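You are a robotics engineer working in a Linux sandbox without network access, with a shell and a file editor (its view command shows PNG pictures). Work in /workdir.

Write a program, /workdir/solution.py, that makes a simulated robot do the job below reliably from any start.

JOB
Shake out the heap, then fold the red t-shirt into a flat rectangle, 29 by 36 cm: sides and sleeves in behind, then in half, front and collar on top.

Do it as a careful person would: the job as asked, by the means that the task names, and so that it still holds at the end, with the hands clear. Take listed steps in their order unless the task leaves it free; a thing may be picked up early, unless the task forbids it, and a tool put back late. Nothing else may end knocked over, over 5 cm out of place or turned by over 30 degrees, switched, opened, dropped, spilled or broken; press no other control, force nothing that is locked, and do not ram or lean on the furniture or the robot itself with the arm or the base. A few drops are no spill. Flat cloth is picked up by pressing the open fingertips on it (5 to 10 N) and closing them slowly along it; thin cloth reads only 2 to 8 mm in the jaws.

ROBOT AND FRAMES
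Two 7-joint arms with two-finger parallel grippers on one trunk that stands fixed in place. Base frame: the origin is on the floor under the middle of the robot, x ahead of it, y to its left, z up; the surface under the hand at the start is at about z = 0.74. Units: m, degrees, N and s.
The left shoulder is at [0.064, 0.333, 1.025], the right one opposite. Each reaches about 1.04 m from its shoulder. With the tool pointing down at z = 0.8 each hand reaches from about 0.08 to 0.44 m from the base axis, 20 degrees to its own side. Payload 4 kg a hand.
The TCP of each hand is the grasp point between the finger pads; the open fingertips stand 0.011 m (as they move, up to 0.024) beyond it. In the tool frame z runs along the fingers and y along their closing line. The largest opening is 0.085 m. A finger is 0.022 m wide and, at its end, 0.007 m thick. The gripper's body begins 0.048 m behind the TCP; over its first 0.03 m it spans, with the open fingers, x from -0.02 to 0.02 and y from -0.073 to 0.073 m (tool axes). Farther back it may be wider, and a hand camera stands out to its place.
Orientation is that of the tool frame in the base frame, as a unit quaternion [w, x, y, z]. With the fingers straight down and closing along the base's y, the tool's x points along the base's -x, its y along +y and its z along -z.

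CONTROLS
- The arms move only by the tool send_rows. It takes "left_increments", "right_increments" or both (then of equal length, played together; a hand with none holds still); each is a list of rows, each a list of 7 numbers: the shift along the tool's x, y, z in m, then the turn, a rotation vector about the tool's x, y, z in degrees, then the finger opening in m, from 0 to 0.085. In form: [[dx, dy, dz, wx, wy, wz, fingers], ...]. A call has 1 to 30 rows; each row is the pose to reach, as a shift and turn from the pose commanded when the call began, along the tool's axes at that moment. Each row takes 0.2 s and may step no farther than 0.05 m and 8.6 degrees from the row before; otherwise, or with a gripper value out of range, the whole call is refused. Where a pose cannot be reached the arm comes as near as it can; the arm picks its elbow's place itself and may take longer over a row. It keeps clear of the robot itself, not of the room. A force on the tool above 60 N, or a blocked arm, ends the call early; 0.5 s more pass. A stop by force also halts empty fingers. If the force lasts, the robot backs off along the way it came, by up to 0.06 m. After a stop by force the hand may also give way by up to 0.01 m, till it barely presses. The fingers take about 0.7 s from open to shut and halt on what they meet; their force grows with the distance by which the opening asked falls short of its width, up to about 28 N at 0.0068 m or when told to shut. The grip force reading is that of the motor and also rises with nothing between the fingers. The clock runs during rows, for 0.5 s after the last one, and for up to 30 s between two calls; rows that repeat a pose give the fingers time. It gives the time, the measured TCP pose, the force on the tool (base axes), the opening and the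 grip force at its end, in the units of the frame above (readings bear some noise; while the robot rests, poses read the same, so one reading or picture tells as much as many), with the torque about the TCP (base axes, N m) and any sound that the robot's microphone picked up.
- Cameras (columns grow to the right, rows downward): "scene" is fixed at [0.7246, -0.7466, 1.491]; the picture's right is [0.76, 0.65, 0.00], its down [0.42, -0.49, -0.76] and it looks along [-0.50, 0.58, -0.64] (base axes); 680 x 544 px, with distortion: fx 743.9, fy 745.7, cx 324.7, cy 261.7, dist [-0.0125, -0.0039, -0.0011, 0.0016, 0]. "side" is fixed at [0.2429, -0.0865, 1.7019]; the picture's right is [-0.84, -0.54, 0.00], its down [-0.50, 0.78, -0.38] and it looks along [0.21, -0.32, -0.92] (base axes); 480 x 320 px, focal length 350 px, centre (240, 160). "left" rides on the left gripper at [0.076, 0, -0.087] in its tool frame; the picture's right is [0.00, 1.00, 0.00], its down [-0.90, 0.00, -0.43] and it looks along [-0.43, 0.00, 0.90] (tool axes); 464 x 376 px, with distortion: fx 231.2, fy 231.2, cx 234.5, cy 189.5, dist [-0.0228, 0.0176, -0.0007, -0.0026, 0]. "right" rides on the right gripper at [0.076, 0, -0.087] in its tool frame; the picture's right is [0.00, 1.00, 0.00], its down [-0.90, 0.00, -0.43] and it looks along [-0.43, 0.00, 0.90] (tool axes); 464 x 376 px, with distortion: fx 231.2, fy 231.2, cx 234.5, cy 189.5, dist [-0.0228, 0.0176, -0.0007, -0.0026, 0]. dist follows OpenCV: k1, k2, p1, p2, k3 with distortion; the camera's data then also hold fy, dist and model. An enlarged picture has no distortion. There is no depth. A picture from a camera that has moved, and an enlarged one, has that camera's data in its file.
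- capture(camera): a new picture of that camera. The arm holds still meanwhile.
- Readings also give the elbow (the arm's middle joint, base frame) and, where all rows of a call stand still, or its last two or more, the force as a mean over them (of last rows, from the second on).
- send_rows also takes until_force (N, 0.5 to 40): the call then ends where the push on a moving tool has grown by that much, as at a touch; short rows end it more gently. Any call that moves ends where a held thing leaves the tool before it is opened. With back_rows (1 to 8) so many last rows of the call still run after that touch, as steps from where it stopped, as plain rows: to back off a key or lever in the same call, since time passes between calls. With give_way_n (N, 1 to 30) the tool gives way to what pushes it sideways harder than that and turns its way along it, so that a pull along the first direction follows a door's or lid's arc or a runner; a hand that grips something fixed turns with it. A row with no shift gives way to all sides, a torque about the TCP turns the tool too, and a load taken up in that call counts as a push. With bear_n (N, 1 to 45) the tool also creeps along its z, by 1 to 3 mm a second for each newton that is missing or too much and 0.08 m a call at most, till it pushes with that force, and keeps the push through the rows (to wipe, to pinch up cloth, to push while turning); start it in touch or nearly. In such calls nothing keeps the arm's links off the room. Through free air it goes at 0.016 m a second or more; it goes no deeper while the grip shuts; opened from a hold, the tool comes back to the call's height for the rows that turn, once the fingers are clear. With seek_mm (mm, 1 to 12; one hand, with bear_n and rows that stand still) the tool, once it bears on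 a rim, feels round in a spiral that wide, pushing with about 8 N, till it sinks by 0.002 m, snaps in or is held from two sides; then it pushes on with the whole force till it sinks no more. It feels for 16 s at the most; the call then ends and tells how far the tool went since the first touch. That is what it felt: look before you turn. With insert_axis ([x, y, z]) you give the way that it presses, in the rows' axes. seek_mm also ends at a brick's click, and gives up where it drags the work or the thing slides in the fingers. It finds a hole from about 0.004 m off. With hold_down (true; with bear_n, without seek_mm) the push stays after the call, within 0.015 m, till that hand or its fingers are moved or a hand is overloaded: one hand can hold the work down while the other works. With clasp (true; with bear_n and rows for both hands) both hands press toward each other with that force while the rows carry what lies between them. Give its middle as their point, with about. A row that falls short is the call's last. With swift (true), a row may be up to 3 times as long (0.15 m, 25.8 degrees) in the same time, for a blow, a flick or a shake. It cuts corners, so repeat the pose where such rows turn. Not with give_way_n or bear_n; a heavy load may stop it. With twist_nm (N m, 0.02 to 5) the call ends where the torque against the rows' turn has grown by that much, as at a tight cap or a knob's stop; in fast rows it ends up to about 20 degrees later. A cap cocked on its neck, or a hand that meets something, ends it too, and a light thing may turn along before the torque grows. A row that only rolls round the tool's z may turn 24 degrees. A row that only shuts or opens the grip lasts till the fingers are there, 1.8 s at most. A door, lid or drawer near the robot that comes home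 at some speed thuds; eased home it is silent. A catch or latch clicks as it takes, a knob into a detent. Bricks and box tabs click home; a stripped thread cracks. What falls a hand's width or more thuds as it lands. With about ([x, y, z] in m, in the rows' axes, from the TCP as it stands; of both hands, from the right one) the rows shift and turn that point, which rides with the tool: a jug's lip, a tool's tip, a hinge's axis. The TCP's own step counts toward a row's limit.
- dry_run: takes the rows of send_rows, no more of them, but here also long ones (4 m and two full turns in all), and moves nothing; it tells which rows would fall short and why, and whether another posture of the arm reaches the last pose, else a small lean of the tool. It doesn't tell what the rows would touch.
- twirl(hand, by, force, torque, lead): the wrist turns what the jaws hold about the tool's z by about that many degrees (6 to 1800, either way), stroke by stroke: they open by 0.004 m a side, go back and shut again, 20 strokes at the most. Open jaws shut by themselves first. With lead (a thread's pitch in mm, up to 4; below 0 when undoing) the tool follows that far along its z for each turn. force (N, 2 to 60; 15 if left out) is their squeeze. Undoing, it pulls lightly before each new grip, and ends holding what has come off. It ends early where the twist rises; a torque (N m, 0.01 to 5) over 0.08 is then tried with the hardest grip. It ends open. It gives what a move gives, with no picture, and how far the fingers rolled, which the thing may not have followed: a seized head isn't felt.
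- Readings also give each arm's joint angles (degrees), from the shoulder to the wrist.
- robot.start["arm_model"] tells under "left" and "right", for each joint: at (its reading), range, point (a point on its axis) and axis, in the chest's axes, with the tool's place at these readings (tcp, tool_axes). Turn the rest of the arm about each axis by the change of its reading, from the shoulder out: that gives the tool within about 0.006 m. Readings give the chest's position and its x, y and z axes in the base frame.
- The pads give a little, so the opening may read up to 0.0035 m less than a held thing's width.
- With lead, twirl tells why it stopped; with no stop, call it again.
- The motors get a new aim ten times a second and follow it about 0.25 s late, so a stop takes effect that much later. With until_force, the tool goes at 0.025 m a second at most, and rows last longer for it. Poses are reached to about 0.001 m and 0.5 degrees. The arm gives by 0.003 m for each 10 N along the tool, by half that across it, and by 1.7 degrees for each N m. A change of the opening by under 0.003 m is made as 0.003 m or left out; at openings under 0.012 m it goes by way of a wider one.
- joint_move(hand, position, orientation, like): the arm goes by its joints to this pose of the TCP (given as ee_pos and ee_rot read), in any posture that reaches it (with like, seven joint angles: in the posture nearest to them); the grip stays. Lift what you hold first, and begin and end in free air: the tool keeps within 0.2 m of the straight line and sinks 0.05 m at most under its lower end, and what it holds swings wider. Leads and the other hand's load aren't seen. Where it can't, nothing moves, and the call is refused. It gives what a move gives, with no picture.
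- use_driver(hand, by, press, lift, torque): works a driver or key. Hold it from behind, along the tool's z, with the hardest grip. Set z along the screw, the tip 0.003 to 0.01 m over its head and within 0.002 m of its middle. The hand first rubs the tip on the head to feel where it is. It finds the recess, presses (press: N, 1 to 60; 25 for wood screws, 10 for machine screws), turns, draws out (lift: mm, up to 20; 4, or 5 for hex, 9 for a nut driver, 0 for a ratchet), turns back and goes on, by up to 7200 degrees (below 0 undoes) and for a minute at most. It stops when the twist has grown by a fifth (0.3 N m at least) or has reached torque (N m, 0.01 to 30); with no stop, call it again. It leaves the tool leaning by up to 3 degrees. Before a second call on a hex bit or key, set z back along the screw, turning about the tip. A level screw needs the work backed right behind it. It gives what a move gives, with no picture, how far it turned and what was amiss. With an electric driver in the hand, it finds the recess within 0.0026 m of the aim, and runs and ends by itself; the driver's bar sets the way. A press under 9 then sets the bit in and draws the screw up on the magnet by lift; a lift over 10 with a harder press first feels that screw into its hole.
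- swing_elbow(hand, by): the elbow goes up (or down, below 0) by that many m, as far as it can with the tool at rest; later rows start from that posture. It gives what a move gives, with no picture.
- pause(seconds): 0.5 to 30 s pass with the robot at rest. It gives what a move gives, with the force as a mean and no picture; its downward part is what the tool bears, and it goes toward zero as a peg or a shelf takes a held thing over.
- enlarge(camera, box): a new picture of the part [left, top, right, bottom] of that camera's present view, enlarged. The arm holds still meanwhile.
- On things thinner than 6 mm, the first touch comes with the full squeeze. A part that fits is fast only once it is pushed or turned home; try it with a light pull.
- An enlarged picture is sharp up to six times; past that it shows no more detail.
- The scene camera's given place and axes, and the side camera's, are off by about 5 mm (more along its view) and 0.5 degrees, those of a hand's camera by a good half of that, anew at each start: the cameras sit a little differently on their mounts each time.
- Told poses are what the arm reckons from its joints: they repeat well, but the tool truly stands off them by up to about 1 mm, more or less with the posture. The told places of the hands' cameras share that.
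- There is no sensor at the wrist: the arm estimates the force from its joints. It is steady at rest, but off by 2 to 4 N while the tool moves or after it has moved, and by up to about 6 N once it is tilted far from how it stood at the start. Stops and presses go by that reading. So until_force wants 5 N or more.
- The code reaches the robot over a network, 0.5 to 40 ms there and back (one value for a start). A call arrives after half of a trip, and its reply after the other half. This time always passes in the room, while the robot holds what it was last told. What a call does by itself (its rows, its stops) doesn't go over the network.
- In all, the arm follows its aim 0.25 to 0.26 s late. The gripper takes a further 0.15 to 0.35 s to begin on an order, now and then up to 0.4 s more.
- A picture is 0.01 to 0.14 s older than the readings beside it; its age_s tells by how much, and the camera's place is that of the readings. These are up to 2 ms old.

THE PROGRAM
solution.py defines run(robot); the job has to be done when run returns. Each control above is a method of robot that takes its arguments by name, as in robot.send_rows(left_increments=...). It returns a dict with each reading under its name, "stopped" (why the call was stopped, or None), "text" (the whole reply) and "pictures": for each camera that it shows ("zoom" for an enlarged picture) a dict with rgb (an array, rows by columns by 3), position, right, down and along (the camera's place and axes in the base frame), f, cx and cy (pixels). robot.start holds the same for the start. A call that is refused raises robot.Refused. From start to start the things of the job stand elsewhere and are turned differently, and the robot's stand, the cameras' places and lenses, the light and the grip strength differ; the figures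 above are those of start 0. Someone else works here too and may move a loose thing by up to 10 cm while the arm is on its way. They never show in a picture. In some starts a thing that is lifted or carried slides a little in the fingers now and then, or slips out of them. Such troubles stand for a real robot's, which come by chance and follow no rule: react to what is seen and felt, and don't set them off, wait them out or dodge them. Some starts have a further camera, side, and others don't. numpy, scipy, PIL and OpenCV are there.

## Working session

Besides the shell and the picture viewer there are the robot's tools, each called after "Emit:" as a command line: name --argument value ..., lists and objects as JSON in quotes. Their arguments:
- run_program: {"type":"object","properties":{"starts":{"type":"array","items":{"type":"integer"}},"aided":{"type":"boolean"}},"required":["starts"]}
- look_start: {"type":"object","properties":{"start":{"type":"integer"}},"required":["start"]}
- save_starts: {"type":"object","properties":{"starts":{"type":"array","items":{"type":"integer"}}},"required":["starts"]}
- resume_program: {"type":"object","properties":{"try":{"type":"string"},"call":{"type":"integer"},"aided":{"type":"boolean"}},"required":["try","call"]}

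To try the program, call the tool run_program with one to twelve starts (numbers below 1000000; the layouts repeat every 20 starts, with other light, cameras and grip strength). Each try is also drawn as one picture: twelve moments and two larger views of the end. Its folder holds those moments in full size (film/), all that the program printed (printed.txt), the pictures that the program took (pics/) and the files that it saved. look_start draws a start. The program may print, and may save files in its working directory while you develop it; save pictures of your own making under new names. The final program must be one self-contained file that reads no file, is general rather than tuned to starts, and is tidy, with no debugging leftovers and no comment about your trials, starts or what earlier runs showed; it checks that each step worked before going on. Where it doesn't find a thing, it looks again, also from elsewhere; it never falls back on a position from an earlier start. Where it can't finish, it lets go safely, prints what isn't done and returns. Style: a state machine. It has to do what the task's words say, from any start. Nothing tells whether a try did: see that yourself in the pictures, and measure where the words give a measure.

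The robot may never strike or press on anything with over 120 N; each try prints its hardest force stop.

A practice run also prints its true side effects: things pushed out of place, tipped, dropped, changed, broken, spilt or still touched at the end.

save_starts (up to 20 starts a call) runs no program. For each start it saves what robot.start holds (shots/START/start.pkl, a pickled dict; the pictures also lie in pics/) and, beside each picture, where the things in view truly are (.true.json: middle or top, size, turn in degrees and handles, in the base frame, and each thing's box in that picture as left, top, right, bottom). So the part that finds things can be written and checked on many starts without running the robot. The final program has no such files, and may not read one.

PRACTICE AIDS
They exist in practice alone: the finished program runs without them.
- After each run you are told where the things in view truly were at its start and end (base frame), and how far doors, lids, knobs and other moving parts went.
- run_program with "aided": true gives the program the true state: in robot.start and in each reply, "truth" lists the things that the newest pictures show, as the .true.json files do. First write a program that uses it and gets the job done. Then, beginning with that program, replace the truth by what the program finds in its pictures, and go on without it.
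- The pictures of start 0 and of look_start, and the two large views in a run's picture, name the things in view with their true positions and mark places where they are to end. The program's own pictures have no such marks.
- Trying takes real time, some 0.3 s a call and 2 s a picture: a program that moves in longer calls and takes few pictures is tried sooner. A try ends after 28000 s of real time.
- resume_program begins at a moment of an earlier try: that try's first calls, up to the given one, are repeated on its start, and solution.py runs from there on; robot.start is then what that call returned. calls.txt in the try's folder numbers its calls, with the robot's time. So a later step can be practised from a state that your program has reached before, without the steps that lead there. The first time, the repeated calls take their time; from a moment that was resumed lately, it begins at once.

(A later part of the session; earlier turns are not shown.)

View /workdir/view/a.jpg

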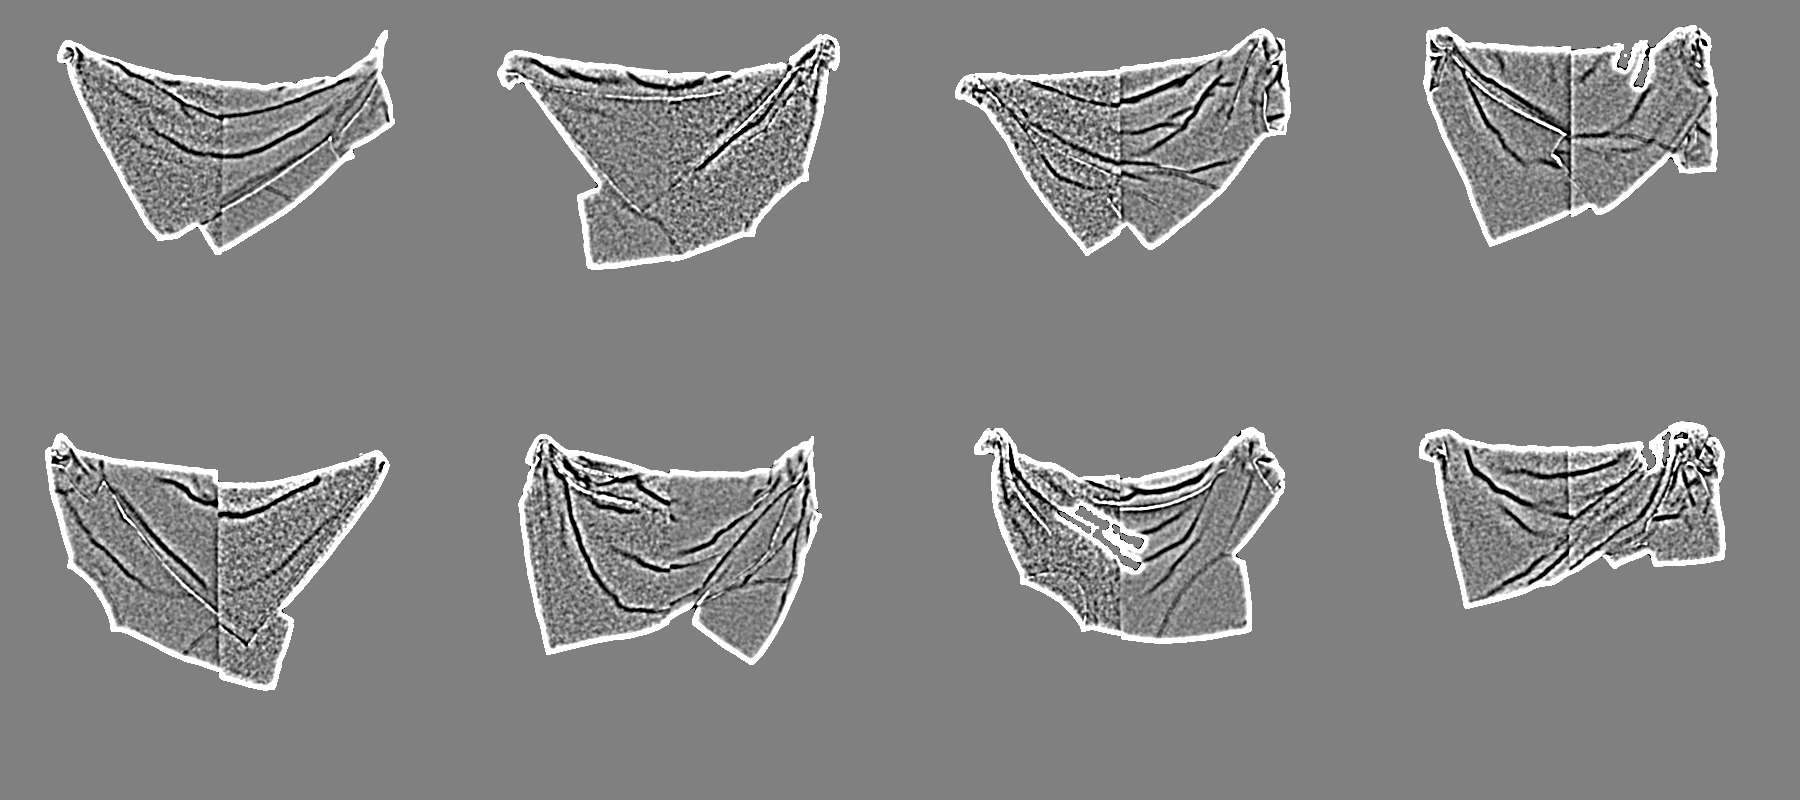

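```bash
cd /workdir; ls; ls dev runs view; cat dev/lib2.py; cat dev/e4.py
```

```text
dev
pics
runs
shots
solution.py
start0
view
dev:
e1.py
e2.py
e3.py
e4.py
kin.py
lib0.py
lib1.py
lib2.py
sheet.py
tops.py

runs:
002_start0
003_start1
003_start2
004_start3
005_start0
005_start1
005_start10
005_start11
005_start15
005_start19
005_start2
005_start3
005_start4
005_start5
005_start6
005_start7

view:
a.jpg
all_left.jpg
all_right.jpg
all_scene.jpg
all_side.jpg
import time, pickle, os, sys
import numpy as np, cv2
from scipy.spatial.transform import Rotation as Rot

LOG=open('log.txt','w') if os.path.exists('solution.py') and 'runs' in os.getcwd() else sys.stdout
_print=print
def print(*a,**k): _print(*a,file=LOG,flush=True)
np.set_printoptions(precision=3,suppress=True)
HANDS=('left','right'); SIDE={'left':1,'right':-1}; OTHER={'left':'right','right':'left'}
TABLE=0.74; OPEN=0.085
SH={h:np.array([0.06,0.33*SIDE[h],1.025]) for h in HANDS}
def q2R(q): return Rot.from_quat([q[1],q[2],q[3],q[0]])
def R2q(R):
    q=R.as_quat(); return [float(q[3]),float(q[0]),float(q[1]),float(q[2])]
def tool(yaw=0,pitch=0,roll=0):
    return Rot.from_euler('ZYZ',[yaw,-pitch,roll],degrees=True)*Rot.from_euler('x',180,degrees=True)
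def radial(h,p): return float(np.degrees(np.arctan2(p[1]-SH[h][1],p[0]-SH[h][0])))
def redness(rgb):
    f=cv2.GaussianBlur(rgb.astype(np.float32),(0,0),0.8)
    return (f[...,0]-2*f[...,1]+f[...,2])/(f.sum(2)+25)
def redmask(rgb):
    m=(redness(rgb)>0.14).astype(np.uint8)
    m=cv2.morphologyEx(m,cv2.MORPH_OPEN,np.ones((3,3),np.uint8))
    return m
def rays(p,uv):
    K=np.array([[p['f'],0,p['cx']],[0,p.get('fy',p['f']),p['cy']],[0,0,1]])
    n=cv2.undistortPoints(np.asarray(uv,float).reshape(-1,1,2),K,np.array(p.get('dist',[0]*5),float))[:,0]
    return n[:,:1]*np.array(p['right'])+n[:,1:]*np.array(p['down'])+np.array(p['along'])
def project(p,P):
    D=np.asarray(P,float)-p['position']; z=np.maximum(D@p['along'],1e-3)
    x=D@p['right']/z; y=D@p['down']/z
    k1,k2,p1,p2,_=p.get('dist',[0]*5); r=np.minimum(x*x+y*y,4); s=1+k1*r+k2*r*r
    return np.stack([(x*s+2*p1*x*y+p2*(r+2*x*x))*p['f']+p['cx'],(y*s+p1*(r+2*y*y)+2*p2*x*y)*p.get('fy',p['f'])+p['cy']],-1)
def meet(rs):
    A=np.zeros((3,3));b=np.zeros(3)
    for o,d in rs:
        d=d/np.linalg.norm(d); M=np.eye(3)-np.outer(d,d); A+=M;b+=M@o
    return np.linalg.solve(A,b)
def biggest(m):
    n,l,st,_=cv2.connectedComponentsWithStats(m)
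    return (l==1+np.argmax(st[1:,4])).astype(np.uint8) if n>1 else m
class Rig:
    def __init__(s,robot):
        s.r=robot; s.last=robot.start; s.n=0; s.t0=time.time()
        s.grip={h:(OPEN if s.last[h+'_opening']>0.07 else (0.0 if s.last[h+'_opening']<0.02 else s.last[h+'_opening'])) for h in HANDS}
    def pos(s,h): return np.array(s.last[h+'_ee_pos'])
    def rot(s,h): return q2R(s.last[h+'_ee_rot'])
    def note(s,rep,tag=''):
        if 'left_ee_pos' in rep: s.last=rep
        if rep.get('stopped'): print('STOPPED',tag,rep['stopped'])
        return rep
    def rows(s,paths,**kw):
        n=max(len(p) for p in paths.values())
        for i in range(0,n,30):
            a={}
            for h,p in paths.items():
                p=list(p)+[p[-1]]*(n-len(p))
                p0,R0=s.pos(h),s.rot(h)
                a[h+'_increments']=[[*map(float,R0.inv().apply(np.array(P)-p0)),*map(float,(R0.inv()*R).as_rotvec(degrees=True)),float(g)] for P,R,g in p[i:i+30]]
                s.grip[h]=p[min(n,i+30)-1][2]
            rep=s.note(s.r.send_rows(**a,**kw))
            if rep['stopped']: break
        return rep
    def plan(s,legs,step=0.045,turn=8):
        cur={h:(s.pos(h),s.rot(h),s.grip[h]) for h in HANDS if any(h in l for l in legs)}
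        paths={h:[] for h in cur}
        for leg in legs:
            n=leg.get('rows',1); G={}
            for h in cur:
                g=list(leg.get(h,[]))+[None]*3
                G[h]=tuple(cur[h][i] if g[i] is None else (np.array(g[i],float) if i==0 else g[i]) for i in range(3))
                n=max(n,int(np.ceil(np.linalg.norm(G[h][0]-cur[h][0])/leg.get('step',step))),int(np.ceil(np.degrees((cur[h][1].inv()*G[h][1]).magnitude())/leg.get('turn',turn))))
            for h in cur:
                (p0,R0,_),(P,R,o)=cur[h],G[h]; rv=(R0.inv()*R).as_rotvec()
                paths[h]+=[(p0+(P-p0)*k/n,R0*Rot.from_rotvec(rv*k/n),o) for k in range(1,n+1)]
            cur=G
        return paths
    def go(s,*legs,fast=False,tag='',**kw):
        t=s.last['t']; w=time.time()
        paths=s.plan(legs,0.09,16) if fast else s.plan(legs)
        if fast: kw['swift']=True
        rep=s.rows(paths,**kw)
        print(f"[{tag}] rows {len(list(paths.values())[0])} sim {s.last['t']-t:.1f} real {time.time()-w:.0f} t {s.last['t']}",*[f"| {h[0]} {s.last[h+'_ee_pos']} F{s.last[h+'_force']} o{s.last[h+'_opening']} q{np.round(s.last[h+'_joint angles']).astype(int).tolist()}" for h in paths],flush=True)
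        for h,p in paths.items():
            P,R,o=p[-1]; e=np.linalg.norm(P-s.pos(h)); a=np.degrees((s.rot(h).inv()*R).magnitude())
            if e>0.01 or a>3: print('   short',h,round(e,3),round(a,1),P)
        return rep
    def jm(s,h,p,R,like):
        t=s.last['t']
        s.note(s.r.joint_move(hand=h,position=[float(v) for v in p],orientation=R2q(R),like=like))
        print('jm',h,round(s.last['t']-t,1),s.last[h+'_joint angles'],flush=True)
    def snap(s,cam,tag='',box=None):
        rep=s.r.capture(camera=cam) if box is None else s.r.enlarge(camera=cam,box=[int(b) for b in box])
        s.note(rep)
        p=rep['pictures'][cam if box is None else 'zoom']
        s.n+=1
        pickle.dump(dict(pic=p,rep={k:v for k,v in rep.items() if k!='pictures'}),open(f'snap_{s.n:03d}_{cam}_{tag}.pkl','wb'))
        cv2.imwrite(f'snap_{s.n:03d}_{cam}_{tag}.jpg',p['rgb'][...,::-1])
        return p
    def truth(s,tag=''):
        for t in [t for t in s.last.get('truth',[]) if 'own_corners' in t]: print('   TRUTH',tag,t['own_corners'],'neck',t['neck'],'open',t['lies_open'],'top',t['top_z'],flush=True)

def planar(h,p,pitch):
    r=np.hypot(*(np.array(p[:2])-SH[h][:2])); t=np.radians(pitch)
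    w=np.array([r-0.31*np.sin(t),p[2]-1.025+0.31*np.cos(t)]); d=np.linalg.norm(w); a,b=0.421,0.314
    j4=np.pi-np.arccos(np.clip((a*a+b*b-d*d)/(2*a*b),-1,1)); j2=np.arctan2(*w)-np.arcsin(np.clip(b*np.sin(j4)/d,-1,1))
    return d,180-pitch-np.degrees(j2+j4)
def easy_pitch(h,p,want=0):
    best=None
    for pitch in sorted(range(-40,121,2),key=lambda v:abs(v-want)):
        d,j6=planar(h,p,pitch); bad=max(0,d-0.70)+max(0,0.27-d)+max(0,abs(j6)-108)/300
        if best is None or bad<best[0]: best=(bad,pitch)
    return best[1]
def easy(h,p,want=0,roll=0): return tool(radial(h,p),easy_pitch(h,p,want),roll)
RES=0.002; X1,Y1=1.06,0.66; NX,NY=480,860
def cell2xy(uv): uv=np.asarray(uv,float); return np.stack([X1-uv[...,1]*RES,Y1-uv[...,0]*RES],-1)
def xy2cell(p): p=np.asarray(p,float); return np.stack([(Y1-p[...,1])/RES,(X1-p[...,0])/RES],-1)
GRID=cell2xy(np.stack(np.meshgrid(np.arange(NY),np.arange(NX)),-1))
def free_px(p):
    m=np.ones(p['rgb'].shape[:2],np.uint8)
    for sx in(1,-1):
        poly=np.array([[70,25],[112,25],[150,80],[250,100],[250,200],[0,200],[0,125],[92,125],[70,70]])*[sx,1]+[p['cx'],p['cy']]
        cv2.fillPoly(m,[poly.astype(np.int32)],0)
    return m
def mosaic(pics,z=0.748):
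    P=np.dstack([GRID,np.full((NX,NY),z)]); out=np.zeros((NX,NY,3),np.uint8); best=np.zeros((NX,NY))
    for p in pics:
        uv=project(p,P).astype(np.float32)
        im=cv2.remap(p['rgb'],uv[...,0],uv[...,1],cv2.INTER_CUBIC)
        ok=cv2.remap(free_px(p),uv[...,0],uv[...,1],cv2.INTER_NEAREST)>0
        D=P-p['position']; w=ok*(D@p['along']>0.05)*(-D[...,2]/np.linalg.norm(D,axis=2))
        k=w>best; out[k]=im[k]; best[k]=w[k]
    return out,best>0
def outline(m):
    cs,_=cv2.findContours(m,cv2.RETR_EXTERNAL,cv2.CHAIN_APPROX_NONE)
    c=max(cs,key=cv2.contourArea); f=np.zeros_like(m); cv2.fillPoly(f,[c],1)
    return cell2xy(c[:,0]),f
LOOK={'left':np.array([0.36,0.17,1.38]),'right':np.array([0.36,-0.25,1.38])}
def lookpose(h): return [LOOK[h],tool(radial(h,LOOK[h])*0.5,32),OPEN]
def save_top(R,im,tag,marks=()):
    im=im[...,::-1].copy()
    for t in R.last.get('truth',[]):
        if 'own_corners' in t:
            for n,c in zip('HhSsN',t['own_corners']+[t['neck']]):
                u,v=xy2cell(c[:2]).astype(int); cv2.circle(im,(u,v),3,(255,255,0),-1); cv2.putText(im,n,(u+4,v),0,0.6,(255,255,0),2)
    for m in marks:
        u,v=xy2cell(m[:2]).astype(int); cv2.drawMarker(im,(u,v),(0,255,0),0,14,2)
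    cv2.imwrite(f'top_{R.n:03d}_{tag}.jpg',im)
def top(R,hs,tag):
    im,seen=mosaic([R.snap(h,tag) for h in hs]); R.truth(tag)
    c,f=outline(redmask(im)); print('area',f.sum()*RES*RES)
    return im,c,f
def grip_rot(h,p,close):
    yaw=radial(h,p); pitch=easy_pitch(h,[p[0],p[1],0.76])
    d=(close-90-yaw+90)%180-90
    if pitch==0: return tool(yaw+d,0)
    return tool(yaw+np.clip(d,-25,25),pitch*1.1)
def pinch(R,jobs,o=0.05):
    rot={h:grip_rot(h,p,c) for h,(p,c) in jobs.items()}
    tip={h:np.array([p[0],p[1],TABLE+0.008])-rot[h].apply([0,0,0.021]) for h,(p,c) in jobs.items()}
    R.go({h:[tip[h]+[0,0,0.13],rot[h],o] for h in jobs},{**{h:[tip[h]+[0,0,0.004]] for h in jobs},'rows':3},fast=True,tag='down')
    R.go({**{h:[] for h in jobs},'rows':2},*[{h:[None,None,o*k] for h in jobs} for k in (0.75,0.5,0.25,0,0)],bear_n=7,tag='pinch')
    if any(R.last[h+'_opening']>0.02 for h in jobs): R.go({h:[None,None,0.0] for h in jobs},tag='reshut')
def shake(R,hs,n=4):
    a={h:[R.pos(h),R.rot(h)] for h in hs}; b={}
    for h in hs:
        p,Q=a[h]; z=Q.apply([0,0,1]); ax=np.cross(z,[0,0,-1.]); dR=Rot.from_rotvec(ax/np.linalg.norm(ax)*np.radians(20))
        b[h]=[p+0.31*(dR.apply(z)-z),dR*Q]
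    R.go(*[{**b,'step':0.15,'turn':25},{**a,'step':0.15,'turn':25}]*n,fast=True,tag='shake')
def rope(R,h):
    g=OTHER[h]; s=SIDE[h]
    p0=R.pos(h); a=np.array([0.47,0.5*p0[1]-0.05*s,1.2]); b=np.array([0.47,-0.08-0.08*s,1.68]) 
    away=np.array([0.36,-0.08-0.47*s,1.3])
    R.go({h:[a,easy(h,a,20)],g:[away,tool(s*15,32),OPEN]},{h:[b,easy(h,b,90)]},fast=True,tag='hang')
    shake(R,[h]); R.truth('hang')
    c=np.array([0.47,-0.08+0.05*s,1.25]); d=np.array([0.47,-0.08+0.46*s,0.80])
    lk=np.array([0.36,-0.08-0.22*s,1.3])
    R.go({h:[c,easy(h,c,30)]},{h:[d,easy(h,d)],g:[lk,tool(radial(g,lk)*0.5,30)]},fast=True,tag='rope')
    im,c,f=top(R,[g],'rope')
    dist=np.linalg.norm(c-R.pos(h)[:2],axis=1); tip=c[np.argmax(dist)]
    P=GRID[f>0]; near=P[np.linalg.norm(P-tip,axis=1)<0.05].mean(0); u=(near-tip)/np.linalg.norm(near-tip)
    q=tip+0.022*u; print('L',dist.max())
    save_top(R,im,'rope',[q])
    pinch(R,{g:(q,np.degrees(np.arctan2(u[1],u[0]))+90)})
    return np.linalg.norm(R.pos(h)-R.pos(g))
def lay(R,W,drop):
    d=W/2
    def at(x,z,want): 
        o={}
        for h in HANDS:
            p=np.array([x,-0.04+d*SIDE[h],z]); o[h]=[p,easy(h,p,want)]
        return o
    zt=min(1.6,TABLE+drop+0.1)
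    R.go(at(0.47,1.0,10),at(0.47,zt,70),fast=True,tag='lift2')
    shake(R,HANDS); R.truth('hang2'); R.snap('scene','hang2')
    R.go(at(0.30,zt-0.03,60),at(0.33,TABLE+drop*0.8,45),at(0.62,TABLE+drop*0.35,35),at(0.87,0.785,40),fast=True,tag='lay')
    R.go({h:[None,None,0.05] for h in HANDS},tag='open')
    R.go({h:[R.pos(h)+[-0.05,0,0.12]] for h in HANDS},{h:lookpose(h) for h in HANDS},fast=True,tag='look')
def run(robot):
    R=Rig(robot); rng=np.random.default_rng(int(robot.start['left_ee_pos'][2]*1e4))
    for h in HANDS: R.jm(h,[0.50,0.30*SIDE[h],1.2],tool(0,25),[0,10,0,55,0,90,0])
    R.go({h:lookpose(h) for h in HANDS},fast=True,tag='look')
    im,c,f=top(R,HANDS,'heap'); mid=GRID[f>0].mean(0)
    a=rng.uniform(0,2*np.pi); w=np.array([np.cos(a),np.sin(a)])
    tip=c[np.argmax((c-mid)@w)]; u=(mid-tip)/np.linalg.norm(mid-tip); q=tip+0.025*u
    save_top(R,im,'heap',[q])
    h='right' if q[1]<mid[1] else 'left'
    pinch(R,{h:(q,np.degrees(np.arctan2(u[1],u[0]))+90)})
    for k in range(3):
        L=rope(R,h); print('span',L)
        if k==2 or (k==1 and L>0.75): break
        R.go({h:[None,None,0.06]},tag='release'); R.go({h:[R.pos(h)+[0,0,0.15]]},fast=True)
        h=OTHER[h]
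    lay(R,L,0.55)
    im,c,f=top(R,HANDS,'laid'); save_top(R,im,'laid')
    for h in HANDS:
        for b in ([100,20,290,174],[200,20,390,174],[140,120,330,274]): R.snap(h,'zoom',b)
    t=[t for t in R.last['truth'] if 'own_corners' in t][0]
    H=sorted(t['own_corners'][:2],key=lambda p:-p[1]); mid=GRID[f>0].mean(0); jobs={}
    for h,p in zip(HANDS,H):
        p=np.array(p[:2]); P=GRID[f>0]; u=P[np.linalg.norm(P-p,axis=1)<0.06].mean(0)-p; u/=np.linalg.norm(u)
        jobs[h]=(p+0.02*u,np.degrees(np.arctan2(u[1],u[0]))+90)
    pinch(R,jobs)
    lay(R,0.46,0.75)
    im,c,f=top(R,HANDS,'laid2'); save_top(R,im,'laid2')
    for h in HANDS:
        for b in ([100,20,290,174],[200,20,390,174],[140,120,330,274]): R.snap(h,'zoom',b)
```

```bash
cd /workdir; ls runs/005_start1; cat dev/tops.py; python3 dev/tops.py 005 430 'laid' 0 1 2 3 4 5; cat runs/005_start1/log.txt | head -80
```

```text
calls.txt
film
film.png
log.txt
pics
printed.txt
snap_001_left_heap.jpg
snap_001_left_heap.pkl
snap_002_right_heap.jpg
snap_002_right_heap.pkl
snap_003_right_rope.jpg
snap_003_right_rope.pkl
snap_004_left_rope.jpg
snap_004_left_rope.pkl
snap_005_right_rope.jpg
snap_005_right_rope.pkl
snap_006_scene_hang2.jpg
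snap_006_scene_hang2.pkl
snap_007_left_laid.jpg
snap_007_left_laid.pkl
snap_008_right_laid.jpg
snap_008_right_laid.pkl
snap_009_left_zoom.jpg
snap_009_left_zoom.pkl
snap_010_left_zoom.jpg
snap_010_left_zoom.pkl
snap_011_left_zoom.jpg
snap_011_left_zoom.pkl
snap_012_right_zoom.jpg
snap_012_right_zoom.pkl
snap_013_right_zoom.jpg
snap_013_right_zoom.pkl
snap_014_right_zoom.jpg
snap_014_right_zoom.pkl
snap_015_scene_hang2.jpg
snap_015_scene_hang2.pkl
snap_016_left_laid2.jpg
snap_016_left_laid2.pkl
snap_017_right_laid2.jpg
snap_017_right_laid2.pkl
snap_018_left_zoom.jpg
snap_018_left_zoom.pkl
snap_019_left_zoom.jpg
snap_019_left_zoom.pkl
snap_020_left_zoom.jpg
snap_020_left_zoom.pkl
snap_021_right_zoom.jpg
snap_021_right_zoom.pkl
snap_022_right_zoom.jpg
snap_022_right_zoom.pkl
snap_023_right_zoom.jpg
snap_023_right_zoom.pkl
solution.py
top_002_heap.jpg
top_003_rope.jpg
top_004_rope.jpg
top_005_rope.jpg
top_008_laid.jpg
top_017_laid2.jpg
import sys, glob, cv2, numpy as np, re
pre=sys.argv[1]; w=int(sys.argv[2]); pat=sys.argv[3] if len(sys.argv)>3 else ''; sel=sys.argv[4:] 
ds=sorted(glob.glob(f'/workdir/runs/{pre}_start*'),key=lambda d:int(d.split('start')[-1]))
if sel: ds=[d for d in ds if d.split('start')[-1] in sel]
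rows=[]
for d in ds:
    r=[]
    for f in sorted(glob.glob(d+'/top_*.jpg')):
        if not re.search(pat,f.split('/')[-1]): continue
        im=cv2.imread(f)[10:470,60:730]; im=cv2.resize(im,(w,int(w*460/670)),interpolation=cv2.INTER_AREA)
        cv2.putText(im,d.split('start')[-1]+' '+f.split('/')[-1][4:-4],(3,14),0,0.5,(255,255,255),2); r.append(im)
    if r: rows.append(r)
n=max(map(len,rows)); per=max(1,2000//(n*w))
rows=[np.hstack(r+[np.zeros_like(r[0])]*(n-len(r))) for r in rows]
while len(rows)%per: rows.append(np.zeros_like(rows[0]))
cv2.imwrite('/workdir/view/a.jpg',np.vstack([np.hstack(rows[i:i+per]) for i in range(0,len(rows),per)]))
jm left 8.2 [-16.7, 0.4, -21.8, 83.2, 2.2, 71.6, -5.2]
jm right 7.6 [-4.5, 0.1, -9.7, 83.7, 2.2, 71.4, -5.7]
[look] rows 3 sim 1.1 real 3 t 16.9 | l [0.36, 0.1693, 1.3792] F[0.4, -2.2, 0.5] o0.0853 q[-9, -9, -33, 58, 2, 99, -11] | r [0.3596, -0.2497, 1.3808] F[2.0, 0.1, -2.1] o0.0853 q[-1, -13, -13, 61, 0, 99, -4]
   TRUTH heap [[0.363, -0.125, 0.742], [0.395, -0.145, 0.742], [0.36, -0.254, 0.76], [0.372, -0.211, 0.743]] neck [0.511, -0.165, 0.829] open 0.11 top 0.887
area 0.04159600000000001
[down] rows 9 sim 2.6 real 17 t 19.5 | l [0.372, -0.081, 0.7749] F[-0.5, -1.2, 0.7] o0.0504 q[31, 53, -38, 91, 40, 50, -42]
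[pinch] rows 7 sim 3.5 real 78 t 23.0 | l [0.3723, -0.0819, 0.7706] F[-0.3, -2.1, 7.5] o0.0088 q[31, 54, -38, 90, 40, 50, -42]
[hang] rows 11 sim 3.2 real 108 t 26.2 | l [0.4724, -0.159, 1.6756] F[-0.8, -1.7, 0.2] o0.0081 q[24, 17, -52, 37, 39, 35, -16] | r [0.3596, -0.5508, 1.2995] F[0.9, -0.5, -2.6] o0.0853 q[-6, -1, 56, 69, -31, 102, 68]
[shake] rows 8 sim 3.7 real 73 t 29.9 | l [0.4723, -0.1586, 1.6757] F[-1.0, -0.1, -3.9] o0.0081 q[36, 14, -25, 38, 18, 32, -8]
   TRUTH hang [[0.505, -0.175, 1.646], [0.545, -0.14, 1.314], [0.499, -0.194, 1.103], [0.535, -0.17, 1.383]] neck [0.438, -0.231, 1.237] open 0.07 top 1.715
[rope] rows 12 sim 3.7 real 118 t 33.6 | l [0.4765, 0.3787, 0.8001] F[1.7, -3.8, -0.4] o0.0075 q[-8, 35, -1, 111, 1, 34, 0] | r [0.3598, -0.2998, 1.3001] F[1.4, -1.1, -2.1] o0.0853 q[-4, -18, -6, 81, -2, 87, 0]
   TRUTH rope [[0.464, 0.365, 0.742], [0.501, 0.05, 0.743], [0.476, -0.086, 0.741], [0.528, 0.083, 0.747]] neck [0.411, -0.046, 0.743] open 0.22 top 0.815
area 0.073408
L 0.5156630101141636
[down] rows 11 sim 2.8 real 71 t 36.4 | r [0.498, -0.1166, 0.7713] F[1.1, 1.0, 0.5] o0.0504 q[19, 45, -10, 97, 12, 40, 79]
[pinch] rows 7 sim 7.9 real 175 t 44.3 | r [0.4996, -0.1164, 0.7677] F[1.8, 0.7, 6.8] o0.0068 q[20, 45, -10, 98, 12, 38, 78]
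span 0.4959894454522193
[release] rows 1 sim 2.2 real 41 t 46.5 | l [0.475, 0.3796, 0.7993] F[1.5, -2.8, 1.2] o0.0608 q[-8, 35, -1, 111, 0, 34, -1]
[] rows 2 sim 1.0 real 17 t 47.5 | l [0.4759, 0.3787, 0.9496] F[-1.3, -3.9, -0.8] o0.0608 q[-8, 20, -1, 100, 0, 59, 0]
[hang] rows 11 sim 3.2 real 68 t 50.7 | l [0.3623, 0.3908, 1.3009] F[-1.2, -1.6, 0.7] o0.0853 q[-15, -16, 12, 80, -18, 91, 38] | r [0.4777, -0.0005, 1.6766] F[1.5, 0.6, -5.0] o0.0068 q[47, 2, 10, 39, -4, 50, 2]
[shake] rows 8 sim 3.4 real 65 t 54.1 | r [0.4787, -0.001, 1.6747] F[-0.1, -0.9, -4.3] o0.0068 q[42, 2, 5, 40, -2, 49, 1]
   TRUTH hang [[0.567, 0.015, 1.032], [0.468, 0.06, 1.165], [0.488, 0.006, 1.633], [0.487, 0.09, 1.282]] neck [0.446, 0.043, 1.639] open 0.06 top 1.708
[rope] rows 12 sim 3.1 real 75 t 57.2 | l [0.36, 0.1393, 1.3] F[-0.9, -1.5, -1.0] o0.0853 q[-17, -14, -38, 75, -5, 86, -7] | r [0.4698, -0.5351, 0.7975] F[1.8, 1.3, -0.6] o0.0065 q[-8, 41, 28, 104, -28, 43, 25]
   TRUTH rope [[0.618, -0.07, 0.742], [0.458, -0.1, 0.749], [0.454, -0.485, 0.762], [0.562, -0.15, 0.798]] neck [0.478, -0.484, 0.786] open 0.21 top 0.828
area 0.07302
L 0.47870789632091937
[down] rows 10 sim 3.2 real 69 t 60.4 | l [0.6016, -0.0988, 0.7732] F[-0.4, -1.2, 0.2] o0.0504 q[27, 74, -46, 38, 45, 78, 64]
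[pinch] rows 7 sim 8.7 real 200 t 69.1 | l [0.6025, -0.0995, 0.7664] F[0.1, -2.9, 6.9] o0.0044 q[26, 75, -46, 40, 45, 76, 63]
span 0.45491966323736766
[release] rows 1 sim 1.3 real 31 t 70.4 | r [0.4715, -0.5341, 0.7981] F[0.6, -0.5, 1.6] o0.0603 q[-8, 41, 28, 104, -28, 42, 25]
[] rows 2 sim 0.9 real 21 t 71.3 | r [0.4727, -0.5341, 0.9479] F[1.4, -0.6, 0.5] o0.0603 q[-4, 28, 34, 94, -18, 64, 16]
[hang] rows 12 sim 3.1 real 73 t 74.4 | l [0.4729, -0.1649, 1.6743] F[-0.5, -1.7, -1.1] o0.0039 q[29, 17, -44, 35, 33, 36, -13] | r [0.363, -0.5504, 1.3012] F[1.5, 0.6, -0.9] o0.0853 q[-18, 0, 44, 68, -32, 102, 67]
[shake] rows 8 sim 3.5 real 51 t 77.9 | l [0.4739, -0.1657, 1.6727] F[-0.7, -2.7, -2.5] o0.0039 q[35, 15, -28, 37, 19, 33, -8]
   TRUTH hang [[0.482, -0.185, 1.647], [0.413, -0.143, 1.266], [0.429, -0.188, 0.934], [0.475, -0.178, 1.158]] neck [0.552, -0.17, 1.003] open 0.08 top 1.696
[rope] rows 12 sim 3.8 real 62 t 81.7 | l [0.4725, 0.3764, 0.8003] F[0.7, -2.5, 0.8] o0.0039 q[-9, 35, -2, 112, 2, 33, -2] | r [0.3601, -0.3013, 1.3007] F[0.6, 0.0, -0.5] o0.0853 q[-12, -19, -9, 81, -6, 88, 4]
   TRUTH rope [[0.448, 0.366, 0.782], [0.391, 0.009, 0.742], [0.431, -0.16, 0.741], [0.467, -0.064, 0.741]] neck [0.562, -0.121, 0.742] open 0.27 top 0.825
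area 0.088052
L 0.6489829042432474
[down] rows 9 sim 3.1 real 42 t 84.8 | r [0.4943, -0.251, 0.7727] F[1.4, -1.3, 1.5] o0.0504 q[4, 41, -10, 107, 12, 34, -98]
[pinch] rows 7 sim 7.9 real 128 t 92.7 | r [0.4965, -0.2508, 0.7668] F[3.5, 1.2, 7.3] o0.006 q[3, 42, -10, 107, 12, 32, -97]
span 0.6286483516243401
[lift2] rows 10 sim 4.1 real 81 t 96.8 | l [0.4717, 0.2746, 1.389] F[-0.9, -1.7, -2.4] o0.0039 q[1, -25, -2, 98, -8, 37, 7] | r [0.4747, -0.3504, 1.3868] F[0.6, 0.6, -3.0] o0.0052 q[-36, -26, -13, 98, -32, 42, 27]
[shake] rows 8 sim 4.5 real 70 t 101.3 | l [0.4716, 0.275, 1.3887] F[-0.9, -3.0, -1.3] o0.0039 q[-10, -25, -7, 98, -20, 38, 17] | r [0.4749, -0.3501, 1.3871] F[0.5, 0.8, -3.9] o0.0052 q[-36, -26, -13, 98, -32, 42, 26]
   TRUTH hang2 [[0.477, 0.267, 1.358], [0.457, 0.084, 0.996], [0.561, -0.372, 1.249], [0.48, -0.047, 0.973]] neck [0.515, -0.315, 1.245] open 0.18 top 1.414
[lay] rows 14 sim 5.9 real 93 t 107.2 | l [0.8684, 0.2735, 0.7852] F[-1.0, -1.1, -0.4] o0.0039 q[5, 62, 2, 68, -7, 10, 6] | r [0.8694, -0.3536, 0.7865] F[-0.1, -0.8, -0.8] o0.0052 q[-7, 62, -11, 68, 38, 12, -30]
[open] rows 1 sim 2.1 real 27 t 109.3 | l [0.8686, 0.2737, 0.7843] F[-0.4, -1.4, 0.2] o0.0499 q[5, 62, 2, 68, -7, 10, 6] | r [0.8696, -0.354, 0.7856] F[1.2, 0.0, -0.9] o0.0497 q[-7, 62, -11, 68, 37, 12, -30]
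[look] rows 10 sim 2.8 real 18 t 112.1 | l [0.3609, 0.1688, 1.3809] F[0.2, -2.5, -0.2] o0.0848 q[28, -8, -8, 58, 11, 100, -18] | r [0.358, -0.25, 1.3784] F[1.7, 0.3, -1.2] o0.0853 q[-38, -16, -28, 61, -16, 100, 8]
   TRUTH laid [[0.856, 0.28, 0.762], [0.523, 0.088, 0.742], [0.774, -0.381, 0.741], [0.498, -0.05, 0.743]] neck [0.767, -0.319, 0.742] open 0.48 top 0.79
area 0.160124
[down] rows 11 sim 5.1 real 24 t 117.2 | l [0.8516, 0.2661, 0.7693] F[-0.2, -2.7, 0.5] o0.0499 q[2, 71, 4, 38, -18, 53, 38] | r [0.5351, 0.0837, 0.7735] F[1.5, -0.1, 0.8] o0.0504 q[-120, -68, -125, 61, -52, 74, -34]
[pinch] rows 7 sim 8.9 real 159 t 126.1 | l [0.8559, 0.2599, 0.7685] F[-1.4, -5.4, 7.5] o0.0044 q[2, 72, 4, 37, -18, 53, 38] | r [0.5368, 0.0848, 0.7665] F[2.0, 0.0, 7.9] o0.0044 q[-120, -69, -125, 61, -53, 73, -34]
[lift2] rows 13 sim 4.4 real 90 t 130.5 | l [0.4733, 0.1799, 1.5817] F[-0.8, -11.7, -2.5] o0.0029 q[35, -6, 10, 44, 6, 73, -2] | r [0.4724, -0.2589, 1.5849] F[1.2, 9.4, -3.8] o0.0044 q[-103, 11, -141, 44, 31, 76, -11]
   short left 0.013 0.9 [0.47 0.19 1.59]
   short right 0.012 1.2 [ 0.47 -0.27  1.59]
[shake] rows 8 sim 3.7 real 46 t 134.2 | l [0.4739, 0.1804, 1.5821] F[-0.8, -13.2, -1.7] o0.0029 q[34, -6, 10, 44, 5, 73, -2] | r [0.4724, -0.2586, 1.5855] F[1.6, 10.1, -3.4] o0.0044 q[-91, 12, -137, 43, 38, 79, -14]
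   TRUTH hang2 [[0.502, 0.17, 1.566], [0.485, -0.256, 1.57], [0.51, -0.232, 1.04], [0.451, 0.177, 1.023]] neck [0.437, -0.074, 0.916] open 0.13 top 1.602
[lay] rows 14 sim 7.7 real 95 t 141.9 | l [0.8735, 0.1912, 0.7934] F[-2.5, -15.8, 1.1] o0.0031 q[12, 62, 7, 65, -26, 13, 22] | r [0.8737, -0.2599, 0.7933] F[1.0, 14.4, -0.3] o0.0044 q[-171, -62, -166, 67, -50, 16, 42]
   short right 0.014 1.3 [ 0.87  -0.27   0.785]
[open] rows 1 sim 4.3 real 38 t 146.2 | l [0.8686, 0.1744, 0.7949] F[-0.9, -2.5, -0.6] o0.0499 q[12, 62, 5, 66, -26, 13, 23] | r [0.8713, -0.2454, 0.7971] F[1.5, -1.1, -2.0] o0.0507 q[-171, -62, -166, 67, -50, 17, 43]
   short left 0.018 1.6 [0.874 0.191 0.793]
   short right 0.015 2.2 [ 0.874 -0.26   0.793]
[look] rows 10 sim 3.7 real 6 t 149.9 | l [0.3683, 0.2044, 1.3747] F[-0.2, 0.0, 0.3] o0.0848 q[37, -10, 5, 61, 10, 98, -14] | r [0.362, -0.2791, 1.371] F[0.4, 0.0, -0.6] o0.0853 q[-125, 16, -155, 64, 18, 99, -14]
   short left 0.036 0.3 [0.36 0.17 1.38]
   short right 0.031 0.5 [ 0.36 -0.25  1.38]
   TRUTH laid2 [[0.891, 0.152, 0.756], [0.882, -0.232, 0.757], [0.405, -0.219, 0.758], [0.378, 0.212, 0.747]] neck [0.308, -0.07, 0.742] open 0.71 top 0.796
area 0.240348
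```

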